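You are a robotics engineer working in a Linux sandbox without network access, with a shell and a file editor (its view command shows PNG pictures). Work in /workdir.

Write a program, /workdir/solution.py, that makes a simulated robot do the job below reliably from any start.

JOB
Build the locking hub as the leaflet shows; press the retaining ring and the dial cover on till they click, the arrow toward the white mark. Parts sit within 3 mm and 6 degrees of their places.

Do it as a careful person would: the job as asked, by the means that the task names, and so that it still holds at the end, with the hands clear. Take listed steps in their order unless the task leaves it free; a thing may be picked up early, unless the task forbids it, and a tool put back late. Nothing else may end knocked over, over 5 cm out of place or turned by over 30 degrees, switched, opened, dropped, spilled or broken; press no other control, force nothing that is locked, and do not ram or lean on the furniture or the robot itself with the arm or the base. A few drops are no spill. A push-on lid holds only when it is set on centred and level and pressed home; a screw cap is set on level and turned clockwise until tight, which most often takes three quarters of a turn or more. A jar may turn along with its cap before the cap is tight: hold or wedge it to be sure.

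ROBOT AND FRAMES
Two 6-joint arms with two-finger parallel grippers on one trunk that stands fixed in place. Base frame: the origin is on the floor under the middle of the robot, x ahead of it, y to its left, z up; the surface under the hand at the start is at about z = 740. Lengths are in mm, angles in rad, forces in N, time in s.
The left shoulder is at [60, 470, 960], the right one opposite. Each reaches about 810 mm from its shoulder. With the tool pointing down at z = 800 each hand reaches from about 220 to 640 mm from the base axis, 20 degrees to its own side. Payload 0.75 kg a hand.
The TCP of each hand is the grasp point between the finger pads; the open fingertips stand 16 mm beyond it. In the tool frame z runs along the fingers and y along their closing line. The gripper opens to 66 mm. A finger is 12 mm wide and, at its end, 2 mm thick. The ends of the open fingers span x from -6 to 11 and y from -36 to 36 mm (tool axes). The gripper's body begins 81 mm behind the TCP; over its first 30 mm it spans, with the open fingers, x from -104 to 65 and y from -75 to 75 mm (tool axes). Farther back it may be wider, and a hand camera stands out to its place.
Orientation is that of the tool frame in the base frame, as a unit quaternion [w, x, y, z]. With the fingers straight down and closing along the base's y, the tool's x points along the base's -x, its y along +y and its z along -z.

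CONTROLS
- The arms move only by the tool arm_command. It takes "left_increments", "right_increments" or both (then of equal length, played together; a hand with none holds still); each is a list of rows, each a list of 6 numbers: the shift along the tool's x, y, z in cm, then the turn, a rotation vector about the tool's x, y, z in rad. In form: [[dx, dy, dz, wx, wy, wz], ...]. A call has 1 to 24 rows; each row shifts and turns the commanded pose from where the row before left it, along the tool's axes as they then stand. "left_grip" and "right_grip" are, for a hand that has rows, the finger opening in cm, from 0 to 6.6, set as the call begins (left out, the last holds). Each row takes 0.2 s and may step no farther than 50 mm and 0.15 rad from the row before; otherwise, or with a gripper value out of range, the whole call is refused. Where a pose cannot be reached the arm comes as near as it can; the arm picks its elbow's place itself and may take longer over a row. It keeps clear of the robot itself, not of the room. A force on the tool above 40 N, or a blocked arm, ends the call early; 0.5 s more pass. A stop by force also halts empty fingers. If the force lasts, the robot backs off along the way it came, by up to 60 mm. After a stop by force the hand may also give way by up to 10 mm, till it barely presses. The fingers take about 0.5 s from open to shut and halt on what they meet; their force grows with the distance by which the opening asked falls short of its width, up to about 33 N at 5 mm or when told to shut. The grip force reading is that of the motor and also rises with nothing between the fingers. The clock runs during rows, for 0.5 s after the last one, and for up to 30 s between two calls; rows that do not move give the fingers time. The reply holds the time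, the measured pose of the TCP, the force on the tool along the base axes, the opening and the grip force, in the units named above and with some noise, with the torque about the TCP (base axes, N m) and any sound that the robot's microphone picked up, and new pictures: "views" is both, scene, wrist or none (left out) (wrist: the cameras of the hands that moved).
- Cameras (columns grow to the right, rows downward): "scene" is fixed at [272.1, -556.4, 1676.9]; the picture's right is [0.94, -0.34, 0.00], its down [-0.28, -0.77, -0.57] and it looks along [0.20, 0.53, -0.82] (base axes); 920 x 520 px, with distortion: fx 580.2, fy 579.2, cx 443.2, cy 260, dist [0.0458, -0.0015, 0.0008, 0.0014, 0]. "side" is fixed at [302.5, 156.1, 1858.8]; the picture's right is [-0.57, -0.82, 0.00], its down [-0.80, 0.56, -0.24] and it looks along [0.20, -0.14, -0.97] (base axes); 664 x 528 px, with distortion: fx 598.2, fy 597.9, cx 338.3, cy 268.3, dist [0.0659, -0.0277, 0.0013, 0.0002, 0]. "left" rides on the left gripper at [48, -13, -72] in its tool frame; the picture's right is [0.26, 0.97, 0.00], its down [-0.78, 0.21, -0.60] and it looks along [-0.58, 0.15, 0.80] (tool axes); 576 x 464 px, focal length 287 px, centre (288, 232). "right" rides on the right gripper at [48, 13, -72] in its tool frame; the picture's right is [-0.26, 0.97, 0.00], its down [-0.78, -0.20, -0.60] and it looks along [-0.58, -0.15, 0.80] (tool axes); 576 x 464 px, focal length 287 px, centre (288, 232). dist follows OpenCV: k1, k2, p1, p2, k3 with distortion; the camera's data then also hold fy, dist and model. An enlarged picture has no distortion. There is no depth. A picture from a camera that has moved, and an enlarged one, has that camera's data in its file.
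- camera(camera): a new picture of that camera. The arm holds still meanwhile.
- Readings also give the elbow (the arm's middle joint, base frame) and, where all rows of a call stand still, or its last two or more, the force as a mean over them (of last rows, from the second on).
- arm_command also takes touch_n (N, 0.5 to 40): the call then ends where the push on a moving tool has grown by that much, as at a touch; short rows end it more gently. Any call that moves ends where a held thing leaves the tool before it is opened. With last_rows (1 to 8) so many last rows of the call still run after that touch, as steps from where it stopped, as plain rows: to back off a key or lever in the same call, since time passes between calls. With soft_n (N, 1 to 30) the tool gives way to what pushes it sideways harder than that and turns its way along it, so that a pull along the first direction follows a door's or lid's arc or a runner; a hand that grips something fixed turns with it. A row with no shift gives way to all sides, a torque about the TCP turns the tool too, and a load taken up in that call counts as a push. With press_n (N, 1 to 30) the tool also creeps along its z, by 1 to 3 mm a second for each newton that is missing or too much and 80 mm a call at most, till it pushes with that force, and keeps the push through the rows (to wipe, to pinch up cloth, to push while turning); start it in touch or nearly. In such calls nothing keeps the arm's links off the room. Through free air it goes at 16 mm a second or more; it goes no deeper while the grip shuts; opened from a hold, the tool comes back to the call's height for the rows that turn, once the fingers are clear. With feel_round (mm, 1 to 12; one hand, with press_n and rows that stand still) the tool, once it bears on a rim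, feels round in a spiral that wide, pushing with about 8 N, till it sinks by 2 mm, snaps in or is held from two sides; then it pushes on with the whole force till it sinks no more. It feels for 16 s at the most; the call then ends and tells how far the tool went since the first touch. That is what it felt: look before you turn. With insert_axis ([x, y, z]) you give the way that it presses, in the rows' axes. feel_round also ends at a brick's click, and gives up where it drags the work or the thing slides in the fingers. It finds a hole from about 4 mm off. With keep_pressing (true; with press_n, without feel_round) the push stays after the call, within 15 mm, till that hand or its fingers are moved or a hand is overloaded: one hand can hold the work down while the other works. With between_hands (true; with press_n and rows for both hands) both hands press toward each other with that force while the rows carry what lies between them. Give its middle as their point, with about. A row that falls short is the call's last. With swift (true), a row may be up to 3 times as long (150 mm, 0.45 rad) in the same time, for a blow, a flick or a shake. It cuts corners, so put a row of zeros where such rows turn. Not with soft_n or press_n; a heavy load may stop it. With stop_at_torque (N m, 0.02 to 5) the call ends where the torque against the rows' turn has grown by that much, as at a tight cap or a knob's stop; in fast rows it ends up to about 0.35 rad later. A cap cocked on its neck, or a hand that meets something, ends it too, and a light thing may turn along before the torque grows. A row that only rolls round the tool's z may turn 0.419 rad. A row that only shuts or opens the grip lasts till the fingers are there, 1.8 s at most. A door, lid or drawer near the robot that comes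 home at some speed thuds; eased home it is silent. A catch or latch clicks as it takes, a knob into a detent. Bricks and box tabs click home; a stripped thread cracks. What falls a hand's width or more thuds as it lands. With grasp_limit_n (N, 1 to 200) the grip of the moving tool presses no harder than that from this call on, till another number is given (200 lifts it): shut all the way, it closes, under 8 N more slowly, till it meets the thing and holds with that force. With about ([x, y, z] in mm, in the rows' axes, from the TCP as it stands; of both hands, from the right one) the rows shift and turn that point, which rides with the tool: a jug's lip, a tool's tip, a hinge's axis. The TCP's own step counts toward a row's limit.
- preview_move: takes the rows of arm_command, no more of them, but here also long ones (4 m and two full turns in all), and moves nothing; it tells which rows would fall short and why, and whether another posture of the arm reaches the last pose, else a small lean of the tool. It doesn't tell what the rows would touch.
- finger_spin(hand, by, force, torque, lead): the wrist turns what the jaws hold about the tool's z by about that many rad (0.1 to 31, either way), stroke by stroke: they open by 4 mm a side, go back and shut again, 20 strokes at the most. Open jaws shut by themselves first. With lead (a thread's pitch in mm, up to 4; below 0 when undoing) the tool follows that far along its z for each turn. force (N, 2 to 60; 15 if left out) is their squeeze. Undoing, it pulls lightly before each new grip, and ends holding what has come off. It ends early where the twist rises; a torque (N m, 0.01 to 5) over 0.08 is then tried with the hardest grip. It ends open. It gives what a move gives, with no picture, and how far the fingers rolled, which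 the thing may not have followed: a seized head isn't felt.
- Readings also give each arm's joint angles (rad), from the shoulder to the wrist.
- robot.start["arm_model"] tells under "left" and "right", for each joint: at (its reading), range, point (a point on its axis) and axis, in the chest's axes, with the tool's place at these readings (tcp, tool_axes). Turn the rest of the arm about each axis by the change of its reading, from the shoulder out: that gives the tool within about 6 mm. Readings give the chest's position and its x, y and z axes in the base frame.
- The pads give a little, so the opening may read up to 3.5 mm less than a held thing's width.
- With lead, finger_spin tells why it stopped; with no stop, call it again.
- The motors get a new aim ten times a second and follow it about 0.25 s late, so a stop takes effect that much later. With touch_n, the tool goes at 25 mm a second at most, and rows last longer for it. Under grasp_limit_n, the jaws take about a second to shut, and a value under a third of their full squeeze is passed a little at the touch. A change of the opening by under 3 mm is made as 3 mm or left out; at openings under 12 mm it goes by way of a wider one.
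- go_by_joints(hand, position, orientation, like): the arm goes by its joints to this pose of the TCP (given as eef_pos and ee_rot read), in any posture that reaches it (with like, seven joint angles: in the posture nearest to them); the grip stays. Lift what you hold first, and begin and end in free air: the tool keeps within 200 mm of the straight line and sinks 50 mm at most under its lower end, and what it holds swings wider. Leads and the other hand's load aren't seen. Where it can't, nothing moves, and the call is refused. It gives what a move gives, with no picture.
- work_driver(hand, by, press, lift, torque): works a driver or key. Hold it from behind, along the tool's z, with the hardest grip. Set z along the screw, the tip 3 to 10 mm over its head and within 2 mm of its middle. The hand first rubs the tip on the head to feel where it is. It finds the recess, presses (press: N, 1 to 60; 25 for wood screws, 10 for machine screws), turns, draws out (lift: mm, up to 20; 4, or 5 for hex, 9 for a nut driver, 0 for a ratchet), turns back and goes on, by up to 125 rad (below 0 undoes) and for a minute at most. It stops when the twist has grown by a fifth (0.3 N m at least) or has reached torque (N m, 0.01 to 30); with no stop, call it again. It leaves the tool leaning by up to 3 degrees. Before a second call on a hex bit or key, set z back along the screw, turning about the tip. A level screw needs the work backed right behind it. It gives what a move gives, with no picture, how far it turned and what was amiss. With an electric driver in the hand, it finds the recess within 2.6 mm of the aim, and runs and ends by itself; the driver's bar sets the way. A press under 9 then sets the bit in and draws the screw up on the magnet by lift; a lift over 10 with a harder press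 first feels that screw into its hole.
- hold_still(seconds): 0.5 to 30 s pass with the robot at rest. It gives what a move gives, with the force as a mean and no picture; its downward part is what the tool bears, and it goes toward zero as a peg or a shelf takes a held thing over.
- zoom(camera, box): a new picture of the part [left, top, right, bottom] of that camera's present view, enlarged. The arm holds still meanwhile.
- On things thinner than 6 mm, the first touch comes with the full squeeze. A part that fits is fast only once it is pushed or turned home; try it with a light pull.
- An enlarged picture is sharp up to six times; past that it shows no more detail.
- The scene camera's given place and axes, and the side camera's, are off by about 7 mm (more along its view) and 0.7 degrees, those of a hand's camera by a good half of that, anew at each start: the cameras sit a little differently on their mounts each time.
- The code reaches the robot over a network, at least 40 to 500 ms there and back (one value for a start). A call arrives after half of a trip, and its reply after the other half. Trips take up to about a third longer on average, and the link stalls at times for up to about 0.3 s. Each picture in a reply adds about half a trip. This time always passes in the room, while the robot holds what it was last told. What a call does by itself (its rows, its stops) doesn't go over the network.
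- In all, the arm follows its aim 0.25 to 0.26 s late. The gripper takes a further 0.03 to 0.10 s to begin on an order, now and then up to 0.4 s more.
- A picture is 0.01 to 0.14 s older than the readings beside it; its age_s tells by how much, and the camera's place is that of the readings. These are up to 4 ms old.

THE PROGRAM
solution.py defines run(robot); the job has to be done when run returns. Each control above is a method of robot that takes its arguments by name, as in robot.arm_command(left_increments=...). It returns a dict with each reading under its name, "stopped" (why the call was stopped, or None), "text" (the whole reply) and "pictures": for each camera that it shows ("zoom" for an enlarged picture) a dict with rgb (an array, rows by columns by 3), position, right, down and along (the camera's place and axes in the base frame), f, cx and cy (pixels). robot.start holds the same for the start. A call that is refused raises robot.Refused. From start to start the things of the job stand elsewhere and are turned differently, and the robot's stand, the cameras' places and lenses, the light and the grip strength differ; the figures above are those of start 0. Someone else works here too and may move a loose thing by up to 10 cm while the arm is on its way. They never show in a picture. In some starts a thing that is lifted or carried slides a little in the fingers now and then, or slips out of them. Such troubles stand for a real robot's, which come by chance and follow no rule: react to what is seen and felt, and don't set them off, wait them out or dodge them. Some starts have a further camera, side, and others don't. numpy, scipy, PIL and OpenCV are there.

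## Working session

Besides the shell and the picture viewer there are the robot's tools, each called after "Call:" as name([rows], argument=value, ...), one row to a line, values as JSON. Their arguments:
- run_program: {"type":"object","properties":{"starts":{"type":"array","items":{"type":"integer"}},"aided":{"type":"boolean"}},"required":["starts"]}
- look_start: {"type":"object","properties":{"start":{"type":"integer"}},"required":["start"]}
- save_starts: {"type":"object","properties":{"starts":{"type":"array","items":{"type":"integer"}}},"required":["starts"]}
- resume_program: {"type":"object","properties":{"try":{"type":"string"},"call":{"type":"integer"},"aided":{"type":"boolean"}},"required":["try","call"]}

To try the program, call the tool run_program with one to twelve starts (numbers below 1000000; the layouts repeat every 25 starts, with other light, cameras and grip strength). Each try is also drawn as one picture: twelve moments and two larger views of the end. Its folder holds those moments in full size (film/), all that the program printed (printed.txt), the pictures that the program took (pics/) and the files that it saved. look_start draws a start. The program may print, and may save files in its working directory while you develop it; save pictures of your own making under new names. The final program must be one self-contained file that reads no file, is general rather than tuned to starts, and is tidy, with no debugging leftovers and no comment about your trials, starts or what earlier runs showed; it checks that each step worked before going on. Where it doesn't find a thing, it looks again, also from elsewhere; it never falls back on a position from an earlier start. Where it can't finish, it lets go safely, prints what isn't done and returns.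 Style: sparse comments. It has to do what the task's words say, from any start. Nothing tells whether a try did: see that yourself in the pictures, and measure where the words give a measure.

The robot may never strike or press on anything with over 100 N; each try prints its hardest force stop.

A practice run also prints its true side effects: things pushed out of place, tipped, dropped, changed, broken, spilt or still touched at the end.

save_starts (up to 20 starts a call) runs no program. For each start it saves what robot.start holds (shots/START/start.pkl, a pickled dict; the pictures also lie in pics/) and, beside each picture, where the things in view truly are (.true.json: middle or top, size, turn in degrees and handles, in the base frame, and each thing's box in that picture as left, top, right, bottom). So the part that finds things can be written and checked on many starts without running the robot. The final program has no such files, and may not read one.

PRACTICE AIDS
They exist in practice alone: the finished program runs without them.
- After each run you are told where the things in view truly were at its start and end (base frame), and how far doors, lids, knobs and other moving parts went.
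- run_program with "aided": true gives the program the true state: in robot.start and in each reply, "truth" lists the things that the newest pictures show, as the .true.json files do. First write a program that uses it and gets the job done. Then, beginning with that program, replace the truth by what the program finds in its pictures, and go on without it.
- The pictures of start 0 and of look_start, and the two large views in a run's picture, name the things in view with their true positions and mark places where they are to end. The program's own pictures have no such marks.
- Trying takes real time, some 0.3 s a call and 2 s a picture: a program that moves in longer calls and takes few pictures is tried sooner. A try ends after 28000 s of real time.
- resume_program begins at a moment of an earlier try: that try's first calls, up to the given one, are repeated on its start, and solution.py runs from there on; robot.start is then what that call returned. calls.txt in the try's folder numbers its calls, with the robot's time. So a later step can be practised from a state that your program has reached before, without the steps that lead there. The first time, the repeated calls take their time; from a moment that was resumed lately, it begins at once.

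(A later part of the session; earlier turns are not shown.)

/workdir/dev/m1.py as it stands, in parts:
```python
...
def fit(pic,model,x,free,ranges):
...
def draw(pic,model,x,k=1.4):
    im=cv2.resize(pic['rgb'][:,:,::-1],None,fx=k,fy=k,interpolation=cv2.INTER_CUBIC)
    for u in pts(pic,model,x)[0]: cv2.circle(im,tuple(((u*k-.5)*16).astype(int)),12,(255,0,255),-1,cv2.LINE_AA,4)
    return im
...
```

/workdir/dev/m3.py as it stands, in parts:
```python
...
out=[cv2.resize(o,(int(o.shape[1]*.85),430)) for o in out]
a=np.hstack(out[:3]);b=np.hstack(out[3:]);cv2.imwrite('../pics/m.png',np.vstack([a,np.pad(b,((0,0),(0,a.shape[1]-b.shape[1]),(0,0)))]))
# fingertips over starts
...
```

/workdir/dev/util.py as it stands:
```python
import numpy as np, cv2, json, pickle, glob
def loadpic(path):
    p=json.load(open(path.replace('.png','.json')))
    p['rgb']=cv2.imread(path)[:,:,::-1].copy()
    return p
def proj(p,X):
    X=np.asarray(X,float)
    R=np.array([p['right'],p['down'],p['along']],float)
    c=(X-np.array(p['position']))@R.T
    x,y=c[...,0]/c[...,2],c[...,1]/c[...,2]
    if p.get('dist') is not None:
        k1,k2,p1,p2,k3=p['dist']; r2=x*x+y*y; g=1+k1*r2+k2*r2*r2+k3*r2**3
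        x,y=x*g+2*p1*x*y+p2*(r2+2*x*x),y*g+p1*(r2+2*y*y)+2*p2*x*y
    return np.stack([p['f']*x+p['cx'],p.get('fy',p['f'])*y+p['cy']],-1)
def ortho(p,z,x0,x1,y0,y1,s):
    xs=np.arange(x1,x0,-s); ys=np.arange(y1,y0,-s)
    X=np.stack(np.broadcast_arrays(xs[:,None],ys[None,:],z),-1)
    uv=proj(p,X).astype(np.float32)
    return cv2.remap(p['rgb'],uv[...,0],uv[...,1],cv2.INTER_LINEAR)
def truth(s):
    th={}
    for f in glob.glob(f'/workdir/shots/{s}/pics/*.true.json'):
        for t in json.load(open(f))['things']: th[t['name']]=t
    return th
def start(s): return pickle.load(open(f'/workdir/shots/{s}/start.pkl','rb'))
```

View /workdir/pics/m.png

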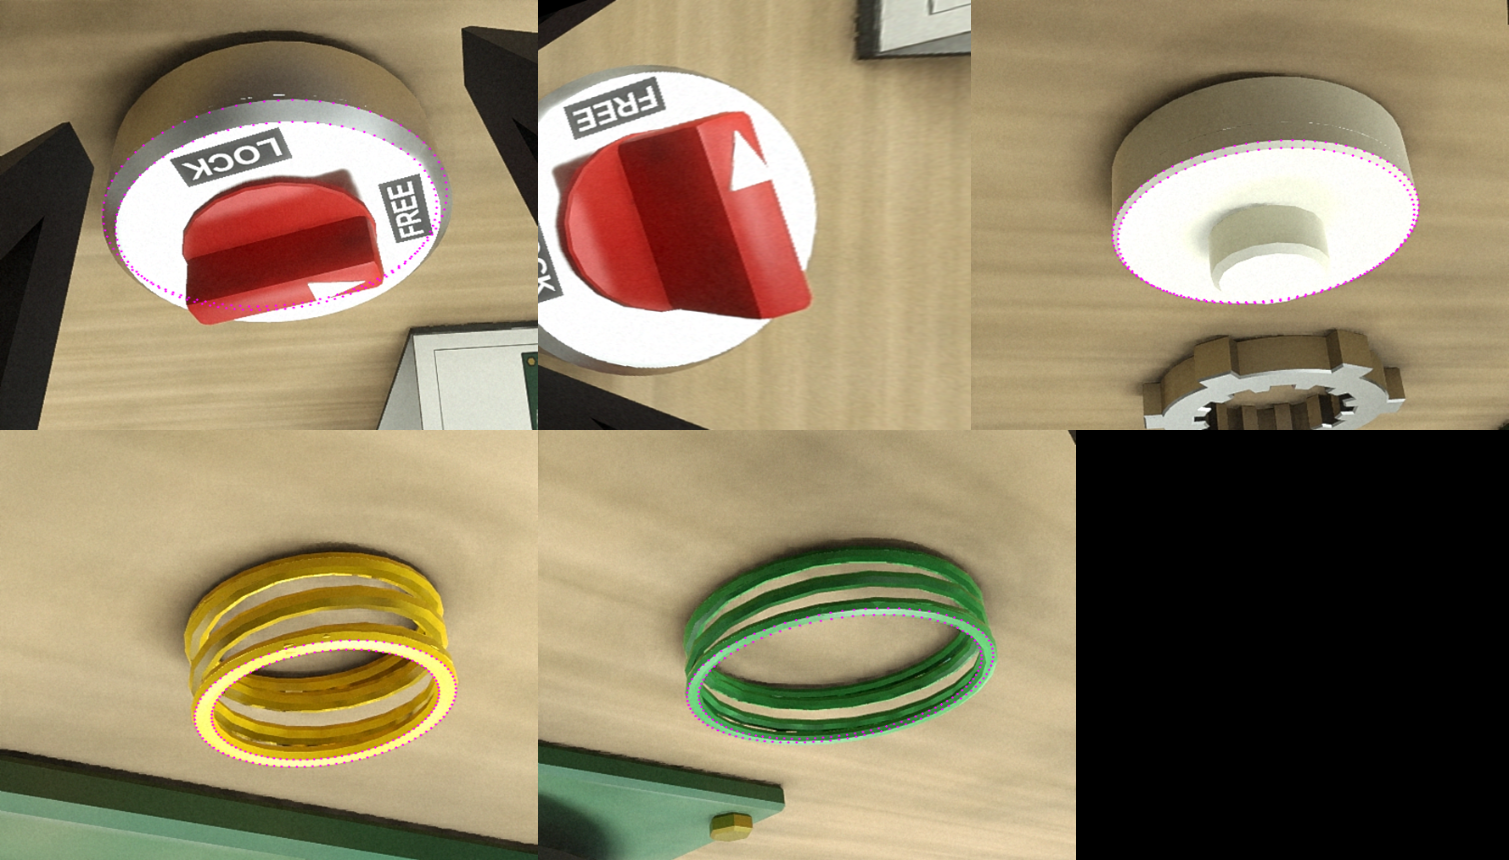

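View /workdir/pics/m2.png

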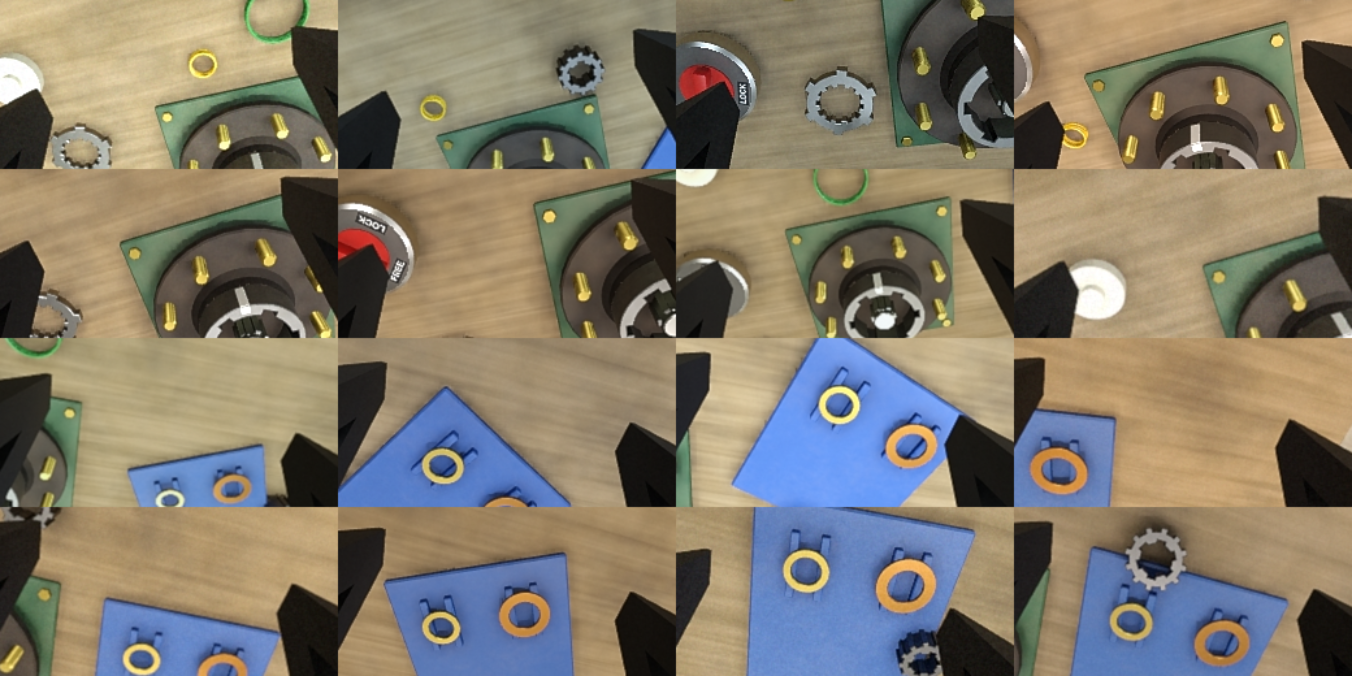

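```bash
cd /workdir
cat > dev/base1.py <<'EOF'
import numpy as np, cv2, pickle
from scipy.spatial.transform import Rotation as Rot
np.set_printoptions(precision=2,suppress=True,linewidth=170)
def quat(q): return Rot.from_quat([q[1],q[2],q[3],q[0]]).as_matrix()
def rv(w): return cv2.Rodrigues(np.asarray(w,float))[0]
def vr(R): return Rot.from_matrix(R).as_rotvec()
def T(R,p):
    M=np.eye(4);M[:3,:3]=R;M[:3,3]=p;return M
LOG=[]
TOOL=np.array([[0,0,1],[0,1,0],[-1,0,0.]])
class Arm:
    def __init__(s,robot,h,start=None):
        s.r=robot;s.h=h;s.last=start or robot.start
        m=s.last['arm_model'][h]; pt=np.array(m['point'])+s.last['chest position']
        s.sh=pt[1]; s.a=np.linalg.norm(pt[3]-pt[1]); s.b=np.linalg.norm(pt[5]-pt[3]); s.c=np.linalg.norm(np.array(m['tcp'])-m['point'][5])
        s.qc=s.q()
    def fk(s,q,jac=False):
        R=np.eye(3);p=s.sh;A=[];P=[]
        for k,x,l in zip((2,1,1,0,1,0),q,(0,s.a,s.b,0,s.c,0)):
            A.append(R[:,k]);P.append(p);R=R@rv(np.eye(3)[k]*x);p=p+l*R[:,0]
        M=T(R@TOOL,p)
        if not jac: return M
        A=np.array(A);return M,np.vstack([np.cross(A,p-np.array(P)).T,A.T])
    def ik(s,G):
        d=G[:3,3]-s.c*G[:3,2]-s.sh; r=np.hypot(d[0],d[1])
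        bend=np.arccos((d@d-s.a**2-s.b**2)/(2*s.a*s.b))
        q=[np.arctan2(d[1],d[0]),-np.arctan2(d[2],r)-np.arctan2(s.b*np.sin(bend),s.a+s.b*np.cos(bend)),bend]
        W=(rv([0,0,q[0]])@rv([0,q[1]+bend,0])).T@G[:3,:3]@TOOL.T
        return np.r_[q,np.arctan2(W[1,0],-W[2,0]),np.arccos(W[0,0]),np.arctan2(W[0,1],W[0,2])]
    def read(s): return T(quat(s.last[s.h+'_ee_rot']),s.last[s.h+'_eef_pos'])
    def q(s): return s.ik(s.read())
    def orient(s,p,lean,roll=0,az=0):
        d=np.array(p)-s.sh; a=np.arctan2(d[1],d[0])+np.radians(az)
        return T(rv([0,0,a])@rv([0,-np.radians(lean),0])@np.diag([-1,1,-1.])@rv([0,0,np.radians(roll)]),p)
    def play(s,qs,tag='',**k):
        M=s.fk(s.qc);rows=[]
        for q in qs:
            N=s.fk(q);D=np.linalg.inv(M)@N;rows.append(list(D[:3,3]/10)+list(vr(D[:3,:3])));M=N
        for i in range(0,len(rows),24):
            s.last=s.r.arm_command(**{s.h+'_increments':rows[i:i+24]},**k)
        s.qc=np.array(qs[-1])
        LOG.append(dict(h=s.h,tag=tag,qc=s.qc.copy(),q=s.q(),r={k:v for k,v in s.last.items() if k not in('pictures','truth')}))
        if s.last['stopped']: print('STOP',s.last['stopped'])
    def goj(s,q,**k):
        n=int(max(1,np.ceil(abs(q-s.qc).sum()/0.12),np.ceil(abs(q-s.qc)[:3].sum()/0.06)))
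        s.play([s.qc+(q-s.qc)*i/n for i in range(1,n+1)],**k)
    def go(s,G,**k): s.goj(s.ik(G),**k)
EOF
cat > dev/e3.py <<'EOF'
def run(robot):
    R=Arm(robot,'right');L=Arm(robot,'left')
    L.go(L.orient([300,400,1000],0))
    for A,sg in ((R,1),(L,-1)):
      for P,lean in [([350,-400*sg,900],0),([450,-200*sg,880],0),([520,-80*sg,900],22)]:
        A.go(A.orient(P,lean)); q0=A.qc.copy()
        b=np.array([.02,.06,.04,.04,.04,.03])
        for sgn in (np.array([1,1,1,1,1,1]),np.array([1,-1,1,-1,-1,1])):
          for d in (1,0.8,0.6,0.4,0.2,0,-.2,-.4,-.6,-.8,-1,-.8,-.6,-.4,-.2,0,.2,.4,.6,.8,1):
            A.goj(q0+d*b*sgn,tag='sweep')
      A.go(A.orient([300,-400*sg,1000],0))
    pickle.dump(LOG,open('log.pkl','wb'))
EOF
cat dev/base1.py dev/e3.py > solution.py
cat > dev/a3.py <<'EOF'
import pickle,sys,numpy as np
from PIL import Image,ImageDraw
def plot(series,fn,W=300,H=170,cols=6):
    n=len(series);im=Image.new('RGB',(W*cols,H*((n+cols-1)//cols)),'white');d=ImageDraw.Draw(im)
    for i,(t,xy) in enumerate(series):
        x0,y0=W*(i%cols),H*(i//cols);al=np.vstack(xy);lo=al.min(0);hi=al.max(0)+1e-9
        for c,p in zip(['red','blue','green','orange','purple','black']*3,xy):
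            u=(p-lo)/(hi-lo)*[W-20,-(H-30)]+[x0+10,y0+H-5];d.line([tuple(a) for a in u],fill=c)
            for a in u:d.ellipse([a[0]-1,a[1]-1,a[0]+1,a[1]+1],fill=c)
        d.text((x0+3,y0+2),f'{t} x[{lo[0]:.1f},{hi[0]:.1f}] y[{lo[1]:.1f},{hi[1]:.1f}]',fill='black');d.rectangle([x0,y0,x0+W,y0+H],outline='gray')
    im.save(fn)
if __name__=='__main__':
  S=[]
  for f in sys.argv[1:]:
    L=[l for l in pickle.load(open(f+'/log.pkl','rb')) if l['tag']=='sweep']
    for k in range(0,len(L),42):
        qc=np.array([l['qc'] for l in L[k:k+42]]);q=np.array([l['q'] for l in L[k:k+42]]);e=1000*(qc-q)
        print(L[k]['h'],qc[5].round(2),'hi',e.max(0).round(0),'lo',e.min(0).round(0))
        if f==sys.argv[1] and k<126:
            for j in range(6): S.append((f'j{j}',[np.c_[1000*(qc[a:a+21,j]-qc[5,j]),e[a:a+21,j]] for a in(0,21)]))
  plot(S,'/workdir/pics/m.png')
EOF
```

```text
(no output)
```

Call:
run_program(starts=[0,1,2])

```text
start 0: the program ran to its end; ended at 276 s after 267 calls; force stops 0; side effects: none; picture: runs/007_start0/film.png
truly, at the start (base frame, mm): thrust washer middle [539.0, 275.0, 762.0], turned -65.0 degrees; drive gear middle [576.0, 364.0, 759.0], turned -170.0 degrees; return spring middle [374.0, -4.0, 747.0], turned -129.0 degrees; dial spring middle [412.0, -87.0, 746.0], turned -127.0 degrees; clutch ring middle [498.0, -266.0, 746.0], turned 100.0 degrees; cam cup middle [380.0, -301.0, 753.0], turned -125.0 degrees; retaining ring middle [577.0, 193.0, 762.0], turned -65.0 degrees; dial cover middle [651.0, -325.0, 766.0], turned -162.0 degrees
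truly, at the end (base frame, mm): thrust washer middle [539.0, 275.0, 762.0], turned -65.0 degrees; drive gear middle [576.0, 364.0, 759.0], turned -170.0 degrees; return spring middle [374.0, -4.0, 747.0], turned -129.0 degrees; dial spring middle [412.0, -87.0, 746.0], turned -127.0 degrees; clutch ring middle [498.0, -266.0, 746.0], turned 100.0 degrees; cam cup middle [380.0, -301.0, 753.0], turned -125.0 degrees; retaining ring middle [577.0, 193.0, 762.0], turned -65.0 degrees; dial cover middle [651.0, -325.0, 766.0], turned -162.0 degrees; parts board middle [608.0, 257.0, 750.0], turned -65.0 degrees

start 1: the program ran to its end; ended at 316 s after 267 calls; force stops 0; side effects: none; picture: runs/007_start1/film.png
truly, at the start (base frame, mm): thrust washer middle [538.0, 194.0, 762.0], turned -122.0 degrees; drive gear middle [413.0, -60.0, 753.0], turned -6.0 degrees; return spring middle [602.0, 124.0, 757.0], turned -60.0 degrees; dial spring middle [414.0, -241.0, 746.0], turned -20.0 degrees; clutch ring middle [640.0, -363.0, 746.0], turned -23.0 degrees; cam cup middle [333.0, -391.0, 753.0], turned -8.0 degrees; retaining ring middle [491.0, 117.0, 762.0], turned -122.0 degrees; dial cover middle [617.0, -504.0, 766.0], turned 25.0 degrees; parts board middle [562.0, 127.0, 750.0], turned -122.0 degrees
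truly, at the end (base frame, mm): thrust washer middle [538.0, 194.0, 762.0], turned -122.0 degrees; drive gear middle [413.0, -60.0, 753.0], turned -6.0 degrees; return spring middle [602.0, 124.0, 757.0], turned -60.0 degrees; dial spring middle [414.0, -241.0, 746.0], turned -20.0 degrees; clutch ring middle [640.0, -363.0, 746.0], turned -23.0 degrees; cam cup middle [333.0, -391.0, 753.0], turned -8.0 degrees; retaining ring middle [491.0, 117.0, 762.0], turned -122.0 degrees; dial cover middle [617.0, -504.0, 766.0], turned 25.0 degrees

start 2: the program ran to its end; ended at 284 s after 266 calls; force stops 0; side effects: none; picture: runs/007_start2/film.png
truly, at the start (base frame, mm): thrust washer middle [486.0, 193.0, 762.0], turned -111.0 degrees; drive gear middle [638.0, 89.0, 759.0], turned -133.0 degrees; return spring middle [365.0, -49.0, 747.0], turned 149.0 degrees; dial spring middle [453.0, -337.0, 746.0], turned 101.0 degrees; clutch ring middle [590.0, -312.0, 746.0], turned -13.0 degrees; cam cup middle [355.0, -214.0, 753.0], turned 49.0 degrees; retaining ring middle [453.0, 109.0, 762.0], turned -111.0 degrees; dial cover middle [537.0, -441.0, 766.0], turned 73.0 degrees; parts board middle [521.0, 131.0, 750.0], turned -111.0 degrees
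truly, at the end (base frame, mm): thrust washer middle [486.0, 193.0, 762.0], turned -111.0 degrees; drive gear middle [638.0, 89.0, 759.0], turned -133.0 degrees; return spring middle [365.0, -49.0, 747.0], turned 149.0 degrees; dial spring middle [453.0, -337.0, 746.0], turned 101.0 degrees; clutch ring middle [590.0, -312.0, 746.0], turned -13.0 degrees; cam cup middle [355.0, -214.0, 753.0], turned 49.0 degrees; retaining ring middle [453.0, 109.0, 762.0], turned -111.0 degrees; dial cover middle [537.0, -441.0, 766.0], turned 73.0 degrees; parts board middle [521.0, 131.0, 750.0], turned -111.0 degrees
```

```bash
cd /workdir; python3 dev/a3.py $(ls -d runs/* | tail -3)
```

```text
right [ 0.24 -1.42  1.99  0.    1.    0.  ] hi [ 11.  16.   9. -11.  11.  25.] lo [ -2. -27. -12. -26.  -6.   5.]
right [ 0.61 -0.87  1.26 -0.    1.18 -0.  ] hi [ 7. 17. 17. -1. 10. 15.] lo [ -6. -35. -14. -13. -14.  -2.]
right [ 0.7  -0.69  0.92 -0.    0.96  0.  ] hi [ 6. 12. 25.  1.  6. 13.] lo [ -6. -46.  -9. -14. -17.  -3.]
left [-0.24 -1.42  1.99  0.    1.   -0.  ] hi [ 4. 18. 11. 24. 16. -3.] lo [-11. -23. -20.   8.  -9. -24.]
left [-0.61 -0.87  1.26  0.    1.18  0.  ] hi [ 6. 15. 27. 16. 12.  3.] lo [ -7. -37. -15.   1. -13. -13.]
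left [-0.7  -0.69  0.92  0.    0.95 -0.  ] hi [ 3. 15. 17. 16.  8.  1.] lo [ -8. -44. -15.   1. -16. -15.]
right [ 0.24 -1.42  1.99  0.    1.    0.  ] hi [ 9. 15. 11. -9. 11. 20.] lo [ -3. -26. -13. -26. -10.   5.]
right [ 0.61 -0.87  1.26 -0.    1.18  0.  ] hi [ 6. 14. 17. -1.  7. 12.] lo [ -6. -35. -10. -16. -15.  -5.]
right [ 0.7  -0.69  0.92  0.    0.95  0.  ] hi [ 4. 15. 13.  3.  9.  9.] lo [ -4. -42. -11. -13. -16.  -5.]
left [-0.24 -1.42  1.99  0.    1.    0.  ] hi [ 2. 15.  8. 23. 13. -2.] lo [-11. -22. -14.   8. -10. -20.]
left [-0.61 -0.87  1.26  0.    1.18  0.  ] hi [ 3. 15. 13. 13. 10.  7.] lo [ -7. -34. -13.  -0. -14. -12.]
left [-0.7  -0.69  0.92  0.    0.95  0.  ] hi [ 5. 15. 11. 12. 12. 12.] lo [ -7. -43. -18.  -6. -13. -11.]
right [ 0.24 -1.42  1.99  0.    1.    0.  ] hi [ 6. 22. 10. -3. 15. 13.] lo [ -4. -22. -18. -15.  -4.   1.]
right [ 0.61 -0.87  1.26 -0.    1.18 -0.  ] hi [ 4. 15. 17. 10. 13.  5.] lo [ -7. -34.  -8.  -5. -12.  -9.]
right [ 0.7  -0.69  0.92 -0.    0.95  0.  ] hi [ 4. 18. 18. 14.  7.  7.] lo [ -6. -40. -13.  -4. -16.  -9.]
left [-0.24 -1.42  1.99  0.    1.    0.  ] hi [ 5. 15. 10. 24. 15. -4.] lo [ -9. -22. -16.  11. -10. -24.]
left [-0.61 -0.87  1.26  0.    1.18  0.  ] hi [ 7. 16. 12. 15. 14.  1.] lo [ -7. -34. -17.   3.  -8. -17.]
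left [-0.7  -0.69  0.92 -0.    0.95  0.  ] hi [ 4. 14. 18. 15. 10.  3.] lo [ -5. -41. -15.  -1. -19. -14.]
```

View /workdir/pics/m.png

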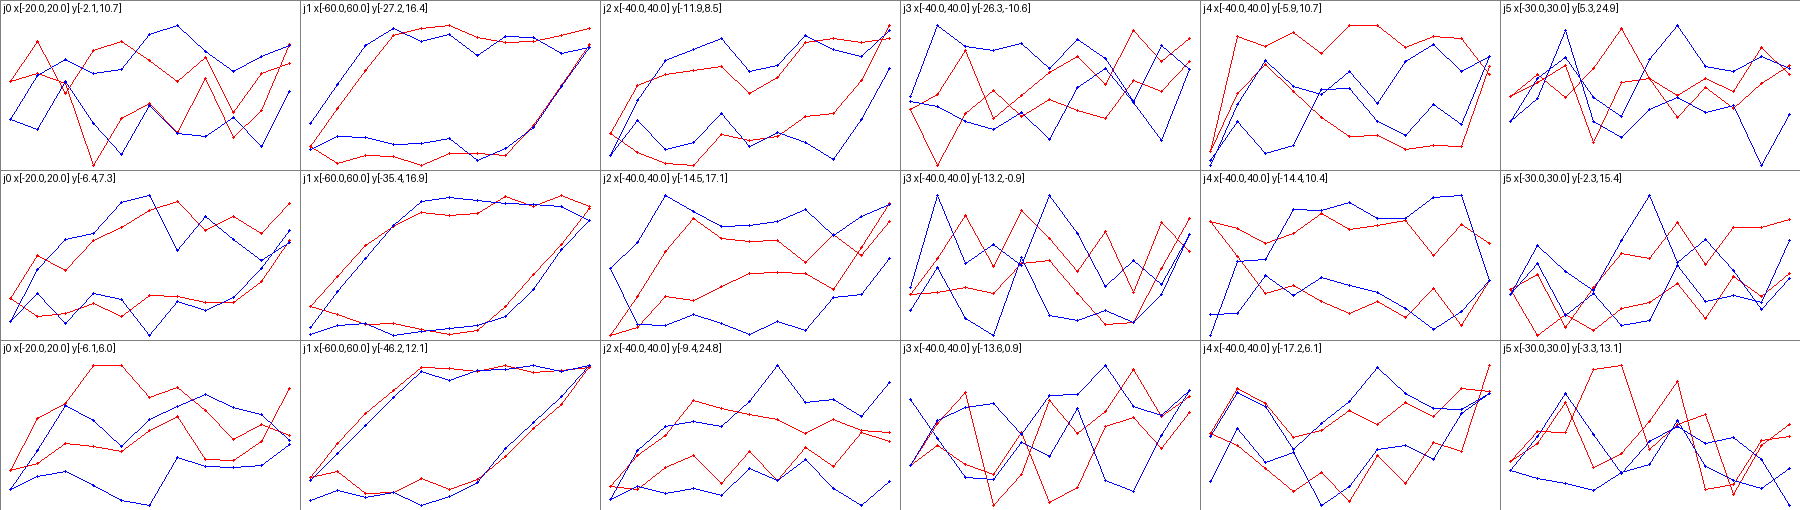

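```bash
cd /workdir/dev; cat > a4.py <<'EOF'
exec(open('/workdir/dev/base1.py').read())
from util import start
A=Arm(None,'right',start(0));print(A.a,A.b,A.c,A.sh)
L=[l for l in pickle.load(open('../runs/007_start0/log.pkl','rb')) if l['tag']=='sweep'][84:105]
for l in L:
    r=l['r'];ja=np.array(r['right_joint angles'])[[0,1,3,4,5,6]]+[0,-np.pi/2+.1974,-.1974,0,0,0]
    M=A.fk(l['qc']);print((1000*(l['qc']-l['q'])).round(1),(1000*(ja-l['q'])).round(1),(r['right_eef_pos']-M[:3,3]).round(1),r['time_s'])
EOF
python3 a4.py
```

```text
305.8212713334375 300.0148829641623 199.71634885506998 [  60.  -470.1  960. ]
[ 4.  11.4  6.1 -4.   6.1  4.7] [-0.4  2.6 -3.7 -0.   2.  -1.3] [4.3 1.5 9. ] 101.4
[-0.6 -4.2  8.4 -7.7 -8.4  4.2] [-1.  -0.   2.6  2.3 -2.4 -2.8] [-0.8  1.5 -0. ] 102.3
[ -2.3 -14.2   0.   -4.5  -6.9  -0.9] [-0.6  2.  -0.8  1.5  2.1 -1.9] [-3.4 -0.2 -8.7] 103.1
[ -2.2 -25.9   4.6  -5.5 -13.6  -1.5] [ 0.4  1.2 -1.2 -2.5 -0.7  0.5] [ -4.2  -0.7 -14.6] 103.9
[  1.5 -35.6  -3.4 -11.7  -9.   11.1] [ 1.2  3.6 -6.2 -0.7  4.   0.1] [ -4.9  -2.8 -23. ] 104.8
[  0.3 -39.6   3.7 -13.4 -16.7   6.4] [-1.   0.6  0.9  2.6 -1.7 -2.6] [ -5.1  -1.7 -23.6] 105.7
[ -1.5 -35.2  -4.2  -6.  -11.8   2.7] [-0.9  2.9 -5.  -0.   4.2 -1.3] [ -5.4  -2.  -23.7] 106.5
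[ -1.  -41.    2.8 -10.4 -14.9   1.1] [-0.4  0.2 -2.   2.6  2.1 -2.9] [ -4.6  -0.9 -25.1] 107.4
[ -0.8 -41.3  -0.3  -9.3 -11.2   8.7] [ 0.8 -0.1 -0.   0.7 -0.3  0.7] [ -4.2  -0.9 -26.4] 108.2
[ -2.5 -32.3  -5.6  -7.4  -7.4   3.9] [-0.8  1.9 -1.3  0.6 -0.4 -2.1] [ -4.4  -0.1 -22.8] 109.1
[ -3.1 -34.9  -4.9  -9.5  -5.3   1.8] [-0.5  2.3 -2.6  0.5  2.6 -1.2] [ -4.1   1.  -24.1] 109.9
[  1.4 -20.6   2.6  -5.1   2.1   5.2] [ 0.   1.6 -3.2  0.9  2.1 -0.8] [  0.4   0.3 -11.6] 110.7
[ 2.6 -8.1  7.6 -1.9 -0.3  5.2] [ 0.3  2.1 -3.2 -0.9  2.7 -0.8] [ 1.9 -0.1 -2.1] 111.6
[  6.    1.5  16.2 -13.6  -6.1  12.6] [-0.4  0.7  1.4 -0.6 -1.1  0.6] [3.1 0.6 6.6] 112.4
[  5.9  11.2  14.2 -10.4  -4.9  13.1] [-0.4  2.4 -1.6 -0.4  1.1  0.1] [ 3.5  0.5 11.8] 113.2
[ 3.2 10.7 12.6 -2.7 -1.5  3.2] [-0.2  1.8 -3.1 -0.7  1.4  1.2] [ 3.6  1.1 11. ] 114.1
[ 4.1  9.5 11.4 -6.2 -3.8  6.1] [-0.3  0.7  0.6 -0.2 -1.8 -1.9] [3.1 0.8 9.6] 114.9
[ 2.1 12.   8.  -3.9 -0.1  7.2] [-0.3  2.2 -2.8  1.1  2.8 -2.8] [ 2.7  1.5 10. ] 115.7
[-0.4  9.2 11.5  0.4 -2.4 -2.1] [ 0.2  1.4 -2.3 -0.6  1.5  0.9] [2.5 2.4 9.3] 116.6
[ 0.9  9.8  8.8 -4.4  2.1  3.7] [ 0.5  2.  -2.  -1.4  1.1  0.7] [2.8 2.7 8.9] 117.4
[-0.1 11.   8.4 -2.3  1.6  6.1] [ 0.6  2.2 -3.4 -0.3  3.6  0.1] [2.7 2.9 9.3] 118.2
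```

```bash
cd /workdir/dev
cat > m4.py <<'EOF'
from m1 import *
def finger(d):
    xf,xn,sf,sn,th,sy,w=d;P=[];D=[]
    for s in(-1,1):
        for t in np.linspace(1.5,34,22):
            P+= [[xf-sf*t,s*w/2,16-t],[xn+sn*t,s*(w/2+th+sy*t),16-t]];D+=[[-sf,0,-1],[sn,s*sy,-1]]
        for t in np.linspace(.15,.85,10): P.append([xf+(xn-xf)*t,s*w/2,16]);D.append([1,0,0])
    return np.array(P),np.array(D)
def toolpic(st,h):
    p=dict(st['pictures'][h]);q=st[h+'_ee_rot'];R=Rot.from_quat(q[1:]+q[:1]).as_matrix()
    for k in('right','down','along'):p[k]=R.T@p[k]
    p['position']=R.T@(p['position']-st[h+'_eef_pos']);return p
res=[];out=[]
for s in range(20):
  for h in('right','left'):
    p=toolpic(start(s),h)
    if s==0: print(np.round([p['position'],p['right'],p['down'],p['along']],4).tolist())
    g=p['rgb'].max(2).astype(np.float32);p0=p['rgb'];p['rgb']=np.repeat((np.clip(g,25,75)*3)[...,None],3,2)
    x=np.r_[np.zeros(6),-6,6,.28,.28,2,.35,66]
    x,e=fit(p,finger,x,[0,1,2],[20,12,8]);x,e=fit(p,finger,x,[0,1,2,8,9,11],[8,5,3,2]);x,e=fit(p,finger,x,[0,1,2,7,8,9,11],[2,2]);res.append(np.r_[x,e,p['f']])
    if s<1: p['rgb']=p0;out.append(draw(p,finger,x,2)[250:750,150:1000])
res=np.array(res);print(res[:12,[0,1,2,6,7,8,9,11,13,14]]);print(np.median(res,0).round(3).tolist());print(res.std(0))
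cv2.imwrite('../pics/m.png',np.hstack(out))
EOF
python3 m4.py
```

```text
[[48.6846, 12.7693, -72.9442], [-0.2551, 0.967, -0.0003], [-0.7749, -0.2047, -0.598], [-0.5782, -0.1523, 0.8016]]
[[48.8351, -13.8199, -72.4212], [0.2571, 0.9664, -0.002], [-0.7756, 0.2051, -0.5969], [-0.5764, 0.1551, 0.8022]]
[[  4.92   0.34  -8.78  -6.     5.93   0.19   0.25   0.29   0.12 286.7 ]
 [  3.02   1.21  -0.9   -6.     3.73   0.19   0.24   0.34   0.13 286.7 ]
 [  2.74   1.88  -7.46  -6.     6.18   0.2    0.21   0.41   0.1  286.7 ]
 [  4.35  -0.47   0.62  -6.     3.96   0.16   0.24   0.31   0.14 286.7 ]
 [ -0.55  -2.12   9.21  -6.     5.24   0.19  -2.5   12.4    0.12 286.7 ]
 [  6.4   -3.9   -1.59  -6.     4.57   0.18   0.25   0.26   0.15 286.7 ]
 [  2.38  -0.56 -12.03  -6.     6.43   0.19   0.25   0.32   0.15 286.7 ]
 [  3.65  -5.1   -2.04  -6.     5.37   0.16   0.24   0.33   0.12 286.7 ]
 [  8.78  -1.15  -6.67  -6.     6.01   0.22   0.25   0.24   0.13 286.7 ]
 [  7.22  -2.49  -4.89  -6.     5.58   0.2    0.24   0.31   0.12 286.7 ]
 [  8.23   1.1   -7.39  -6.     5.86   0.21   0.23   0.33   0.09 286.7 ]
 [  5.07  -1.09  -0.55  -6.     4.23   0.16   0.16   0.6    0.17 286.7 ]]
[4.73, -0.984, -4.8, 0.0, 0.0, 0.0, -6.0, 5.737, 0.196, 0.21, 2.0, 0.427, 66.0, 0.121, 286.7]
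[3.16 2.15 5.84 0.   0.   0.   0.   0.91 0.03 0.42 0.   1.87 0.   0.03 0.  ]
```

View /workdir/pics/m.png

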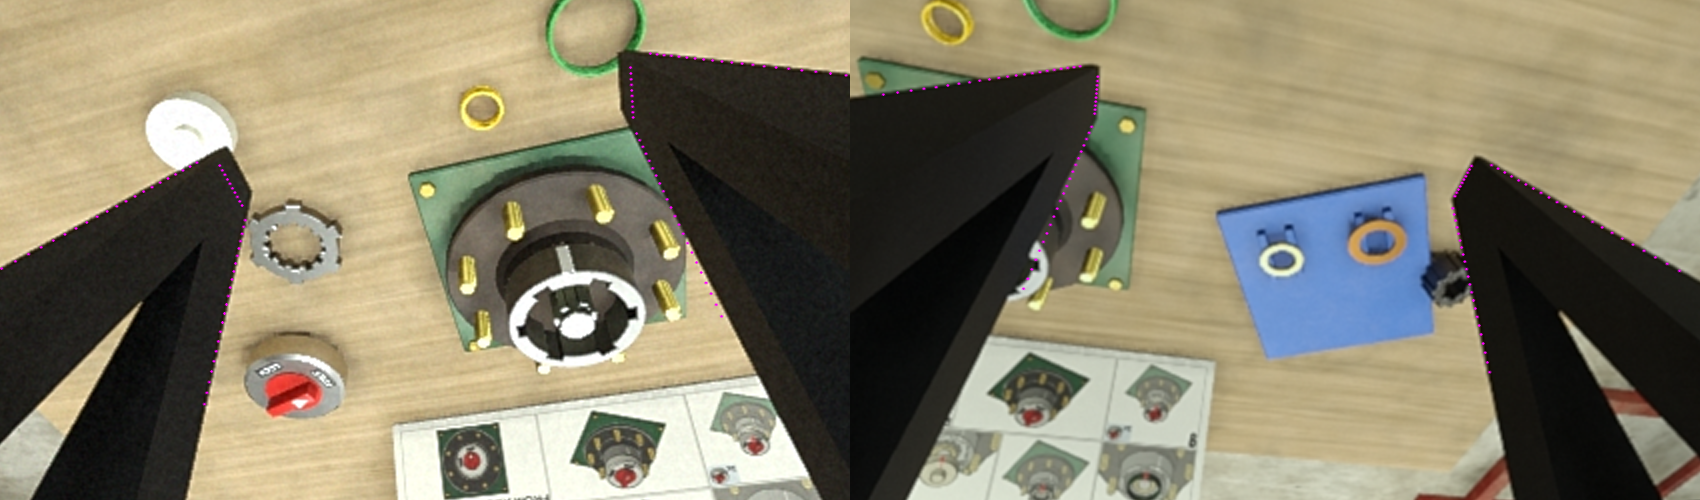

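```bash
cd /workdir/dev; cat > m4.py <<'EOF'
from m1 import *
def finger(d):
    xf,xn,sf,sn,th,sy,w=d;P=[];D=[]
    for s in(-1,1):
        for t in np.linspace(1.,26,16):
            P+= [[xf-sf*t,s*w/2,16-t],[xn+sn*t,s*(w/2+th+sy*t),16-t]];D+=[[-sf,0,-1],[sn,s*sy,-1]]
        for t in np.linspace(.15,.85,16): P.append([xf+(xn-xf)*t,s*w/2,16]);D.append([1,0,0])
    return np.array(P),np.array(D)
def toolpic(st,h):
    p=dict(st['pictures'][h]);sg=1 if h=='right' else -1
    p.update(position=np.array([48,13*sg,-72.]),right=np.array([-.2562*sg,.9666,0]),down=np.array([-.7752,-.2053*sg,-.5974]),along=np.array([-.5774,-.153*sg,.802]));return p
res=[];out=[];pics=[]
d0=np.array([-3,7,.17,.24,2,.33,66])
for it in range(2):
  res=[];out=[]
  for s in range(20):
    for h in('right','left'):
      p=toolpic(start(s),h)
      g=p['rgb'].max(2).astype(np.float32);p0=p['rgb'];p['rgb']=np.repeat((np.clip(g,25,75)*3)[...,None],3,2)
      x=np.r_[np.zeros(6),d0]
      x,e=fit(p,finger,x,[0,1,2],[24,16,12,8,5,3,2,2]);x0=x.copy();e0=e;x,e=fit(p,finger,x,[0,1,2,7,8,9,11],[3,2,2]);res.append(np.r_[x,e,x0[:3],e0])
      if s<3: p['rgb']=p0;out.append(draw(p,finger,x0,1.3)[160:420,130:630])
  res=np.array(res);m=np.median(res,0);print(m.round(3).tolist());print(np.median(abs(res-m),0)*1.5);d0=m[6:13]
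print(res[:,-4:].T)
cv2.imwrite('../pics/m.png',np.vstack([np.hstack(out[:3]),np.hstack(out[3:])]))
EOF
python3 m4.py
```

```text
[1.839, -0.462, 0.304, 0.0, 0.0, 0.0, -3.0, 6.449, 0.202, 0.202, 2.0, 0.438, 66.0, 0.098, 1.402, -0.436, 0.248, 0.204]
[2.55 2.41 3.01 0.   0.   0.   0.   0.17 0.02 0.06 0.   0.23 0.   0.02 2.77 2.35 3.04 0.07]
[1.895, -0.486, 0.306, 0.0, 0.0, 0.0, -3.0, 6.402, 0.205, 0.199, 2.0, 0.451, 66.0, 0.098, 1.948, -0.495, 0.296, 0.194]
[2.63 2.38 3.07 0.   0.   0.   0.   0.16 0.02 0.06 0.   0.21 0.   0.02 2.9  2.36 2.93 0.12]
[[  2.18  -0.67  -0.06   1.36   2.77   3.05  -0.27   0.82   5.93   4.     5.68   1.8   -0.23  -4.17   0.78   5.1   -0.85   1.62  -0.59  -4.96   2.04
    7.3   -0.17   0.12   1.27   5.89   2.19   1.86   4.56   2.92   2.53   6.83   2.1    2.38   5.81  -0.26   2.38  -6.9    0.09   2.9 ]
 [  0.27   1.92   1.73   0.41   3.29  -3.02  -1.16  -4.11  -1.3   -1.26   1.03  -0.08  -0.52  -2.57   3.24  -0.91  -1.53   3.42  -1.32  -4.6    3.69
   -2.27   0.12   0.71  -1.75   0.56   2.06  -2.03  -0.47   0.73   1.16  -3.81   0.44   1.34  -0.56  -2.32  -2.69  -2.47  -5.63   1.12]
 [ -2.45  -0.31  -0.46   1.64   0.1    1.23  -4.31   2.23   0.67   0.33  -1.68   0.87   0.73   0.72  -2.98  -3.75   4.53  -3.46   0.27   8.    -1.57
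  -16.77  -1.98   3.52  -2.52   1.     1.29   0.85  -2.36  -1.68   1.83  -3.74  -2.3    0.37  -0.99   4.02   4.34   4.66   3.55  -1.43]
 [  0.19   0.19   0.1    0.13   0.3    0.2    0.11   0.11   0.23   0.1    0.18   0.29   0.1    0.22   0.28   0.27   0.29   0.21   0.15   0.1    0.1
    0.23   0.3    0.11   0.19   0.29   0.19   0.2    0.21   0.33   0.26   0.19   0.11   0.12   0.18   0.22   0.12   0.11   0.28   0.34]]
```

View /workdir/pics/m.png

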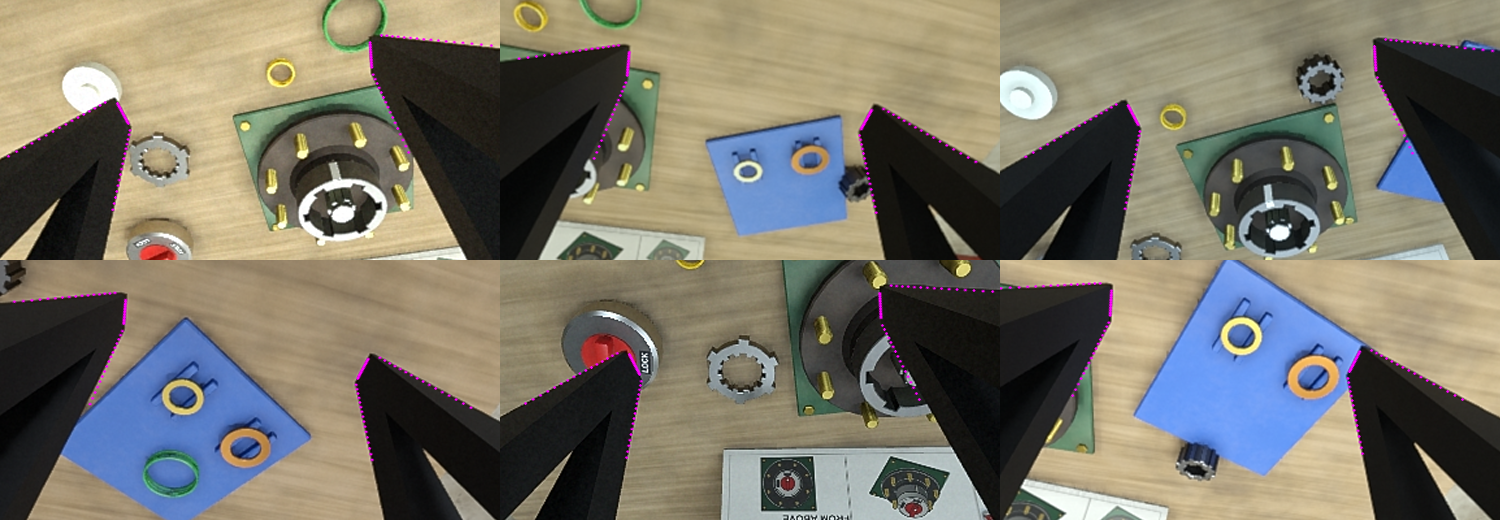

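```bash
cd /workdir/dev; cat > m5.py <<'EOF'
exec(open('m4.py').read().split("res=[];out=[];pics")[0])
def fing2(d):
    P=[];D=[]
    for s,(xf,xn,sf,sn,sy,si) in zip((-1,1),np.reshape(d,(2,6))):
        for t in np.linspace(1.,26,16):
            P+= [[xf-sf*t,s*(33+si*t),16-t],[xn+sn*t,s*(35+sy*t),16-t]];D+=[[-sf,s*si,-1],[sn,s*sy,-1]]
        for t in np.linspace(.15,.85,16): P.append([xf+(xn-xf)*t,s*33,16]);D.append([1,0,0])
    return np.array(P),np.array(D)
d=np.array([-1.1,8.3,.205,.2,.45,0]*2);obs=[]
for s in range(20):
    for h in('right','left'):
        p=toolpic(start(s),h);g=p['rgb'].max(2).astype(np.float32);p['rgb']=np.repeat((np.clip(g,25,75)*3)[...,None],3,2)
        x=np.r_[np.zeros(6),d];x,e=fit(p,fing2,x,[0,1,2],[24,16,12,8,5,3,2,2]);x0=x[:3].copy()
        if abs(x0).max()>9: continue
        x,e=fit(p,fing2,x,[0,1,2,7,8,9,13,14,15],[3,2,2]);obs.append((p,x0,pts(p,fing2,x)))
def res(v):
    r=[v[12:].reshape(-1,3).mean(0)*20,(v[:12]-d)*.3]
    for i,(p,x0,(uv,n)) in enumerate(obs):
        r.append(((pts(p,fing2,np.r_[v[12+3*i:15+3*i],0,0,0,v[:12]])[0]-uv)*n).sum(1))
    return np.concatenate(r)
r=least_squares(res,np.r_[d,np.concatenate([o[1] for o in obs])],loss='soft_l1',f_scale=.3,max_nfev=12);print(len(obs),r.x[:12].reshape(2,6).round(3).tolist(),np.median(abs(r.fun)),r.x[12:].reshape(-1,3).std(0))
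EOF
time python3 m5.py
cat > c1.py <<'EOF'
from util import *
from scipy.ndimage import map_coordinates
face={'thrust washer':22,'retaining ring':17,'drive gear':18.5,'return spring':30,'dial spring':13.8,'clutch ring':32,'cam cup':20,'dial cover':12}
tiles={n:[] for n in face}
for s in range(20):
    st=start(s);th=truth(s)
    for cam in('scene','side'):
        p=st['pictures'][cam]
        for n in face:
            t=th[n];c=t['centre'];o=ortho(p,t['foot_top_z'][1],c[0]-60,c[0]+60,c[1]-60,c[1]+60,1.5)
            if cam=='scene' or s<4: tiles[n].append(o[:80,:80,::-1])
cv2.imwrite('../pics/m.png',np.vstack([np.hstack(v) for v in tiles.values()]))
EOF
python3 c1.py
```

```text
39 [[-1.458, 8.102, 0.326, 0.2, 0.459, 0.081], [-1.437, 8.145, 0.325, 0.207, 0.433, 0.083]] 0.192992575022437 [2.89 2.21 2.74]
real	0m17.223s
user	0m18.127s
sys	0m0.580s
```

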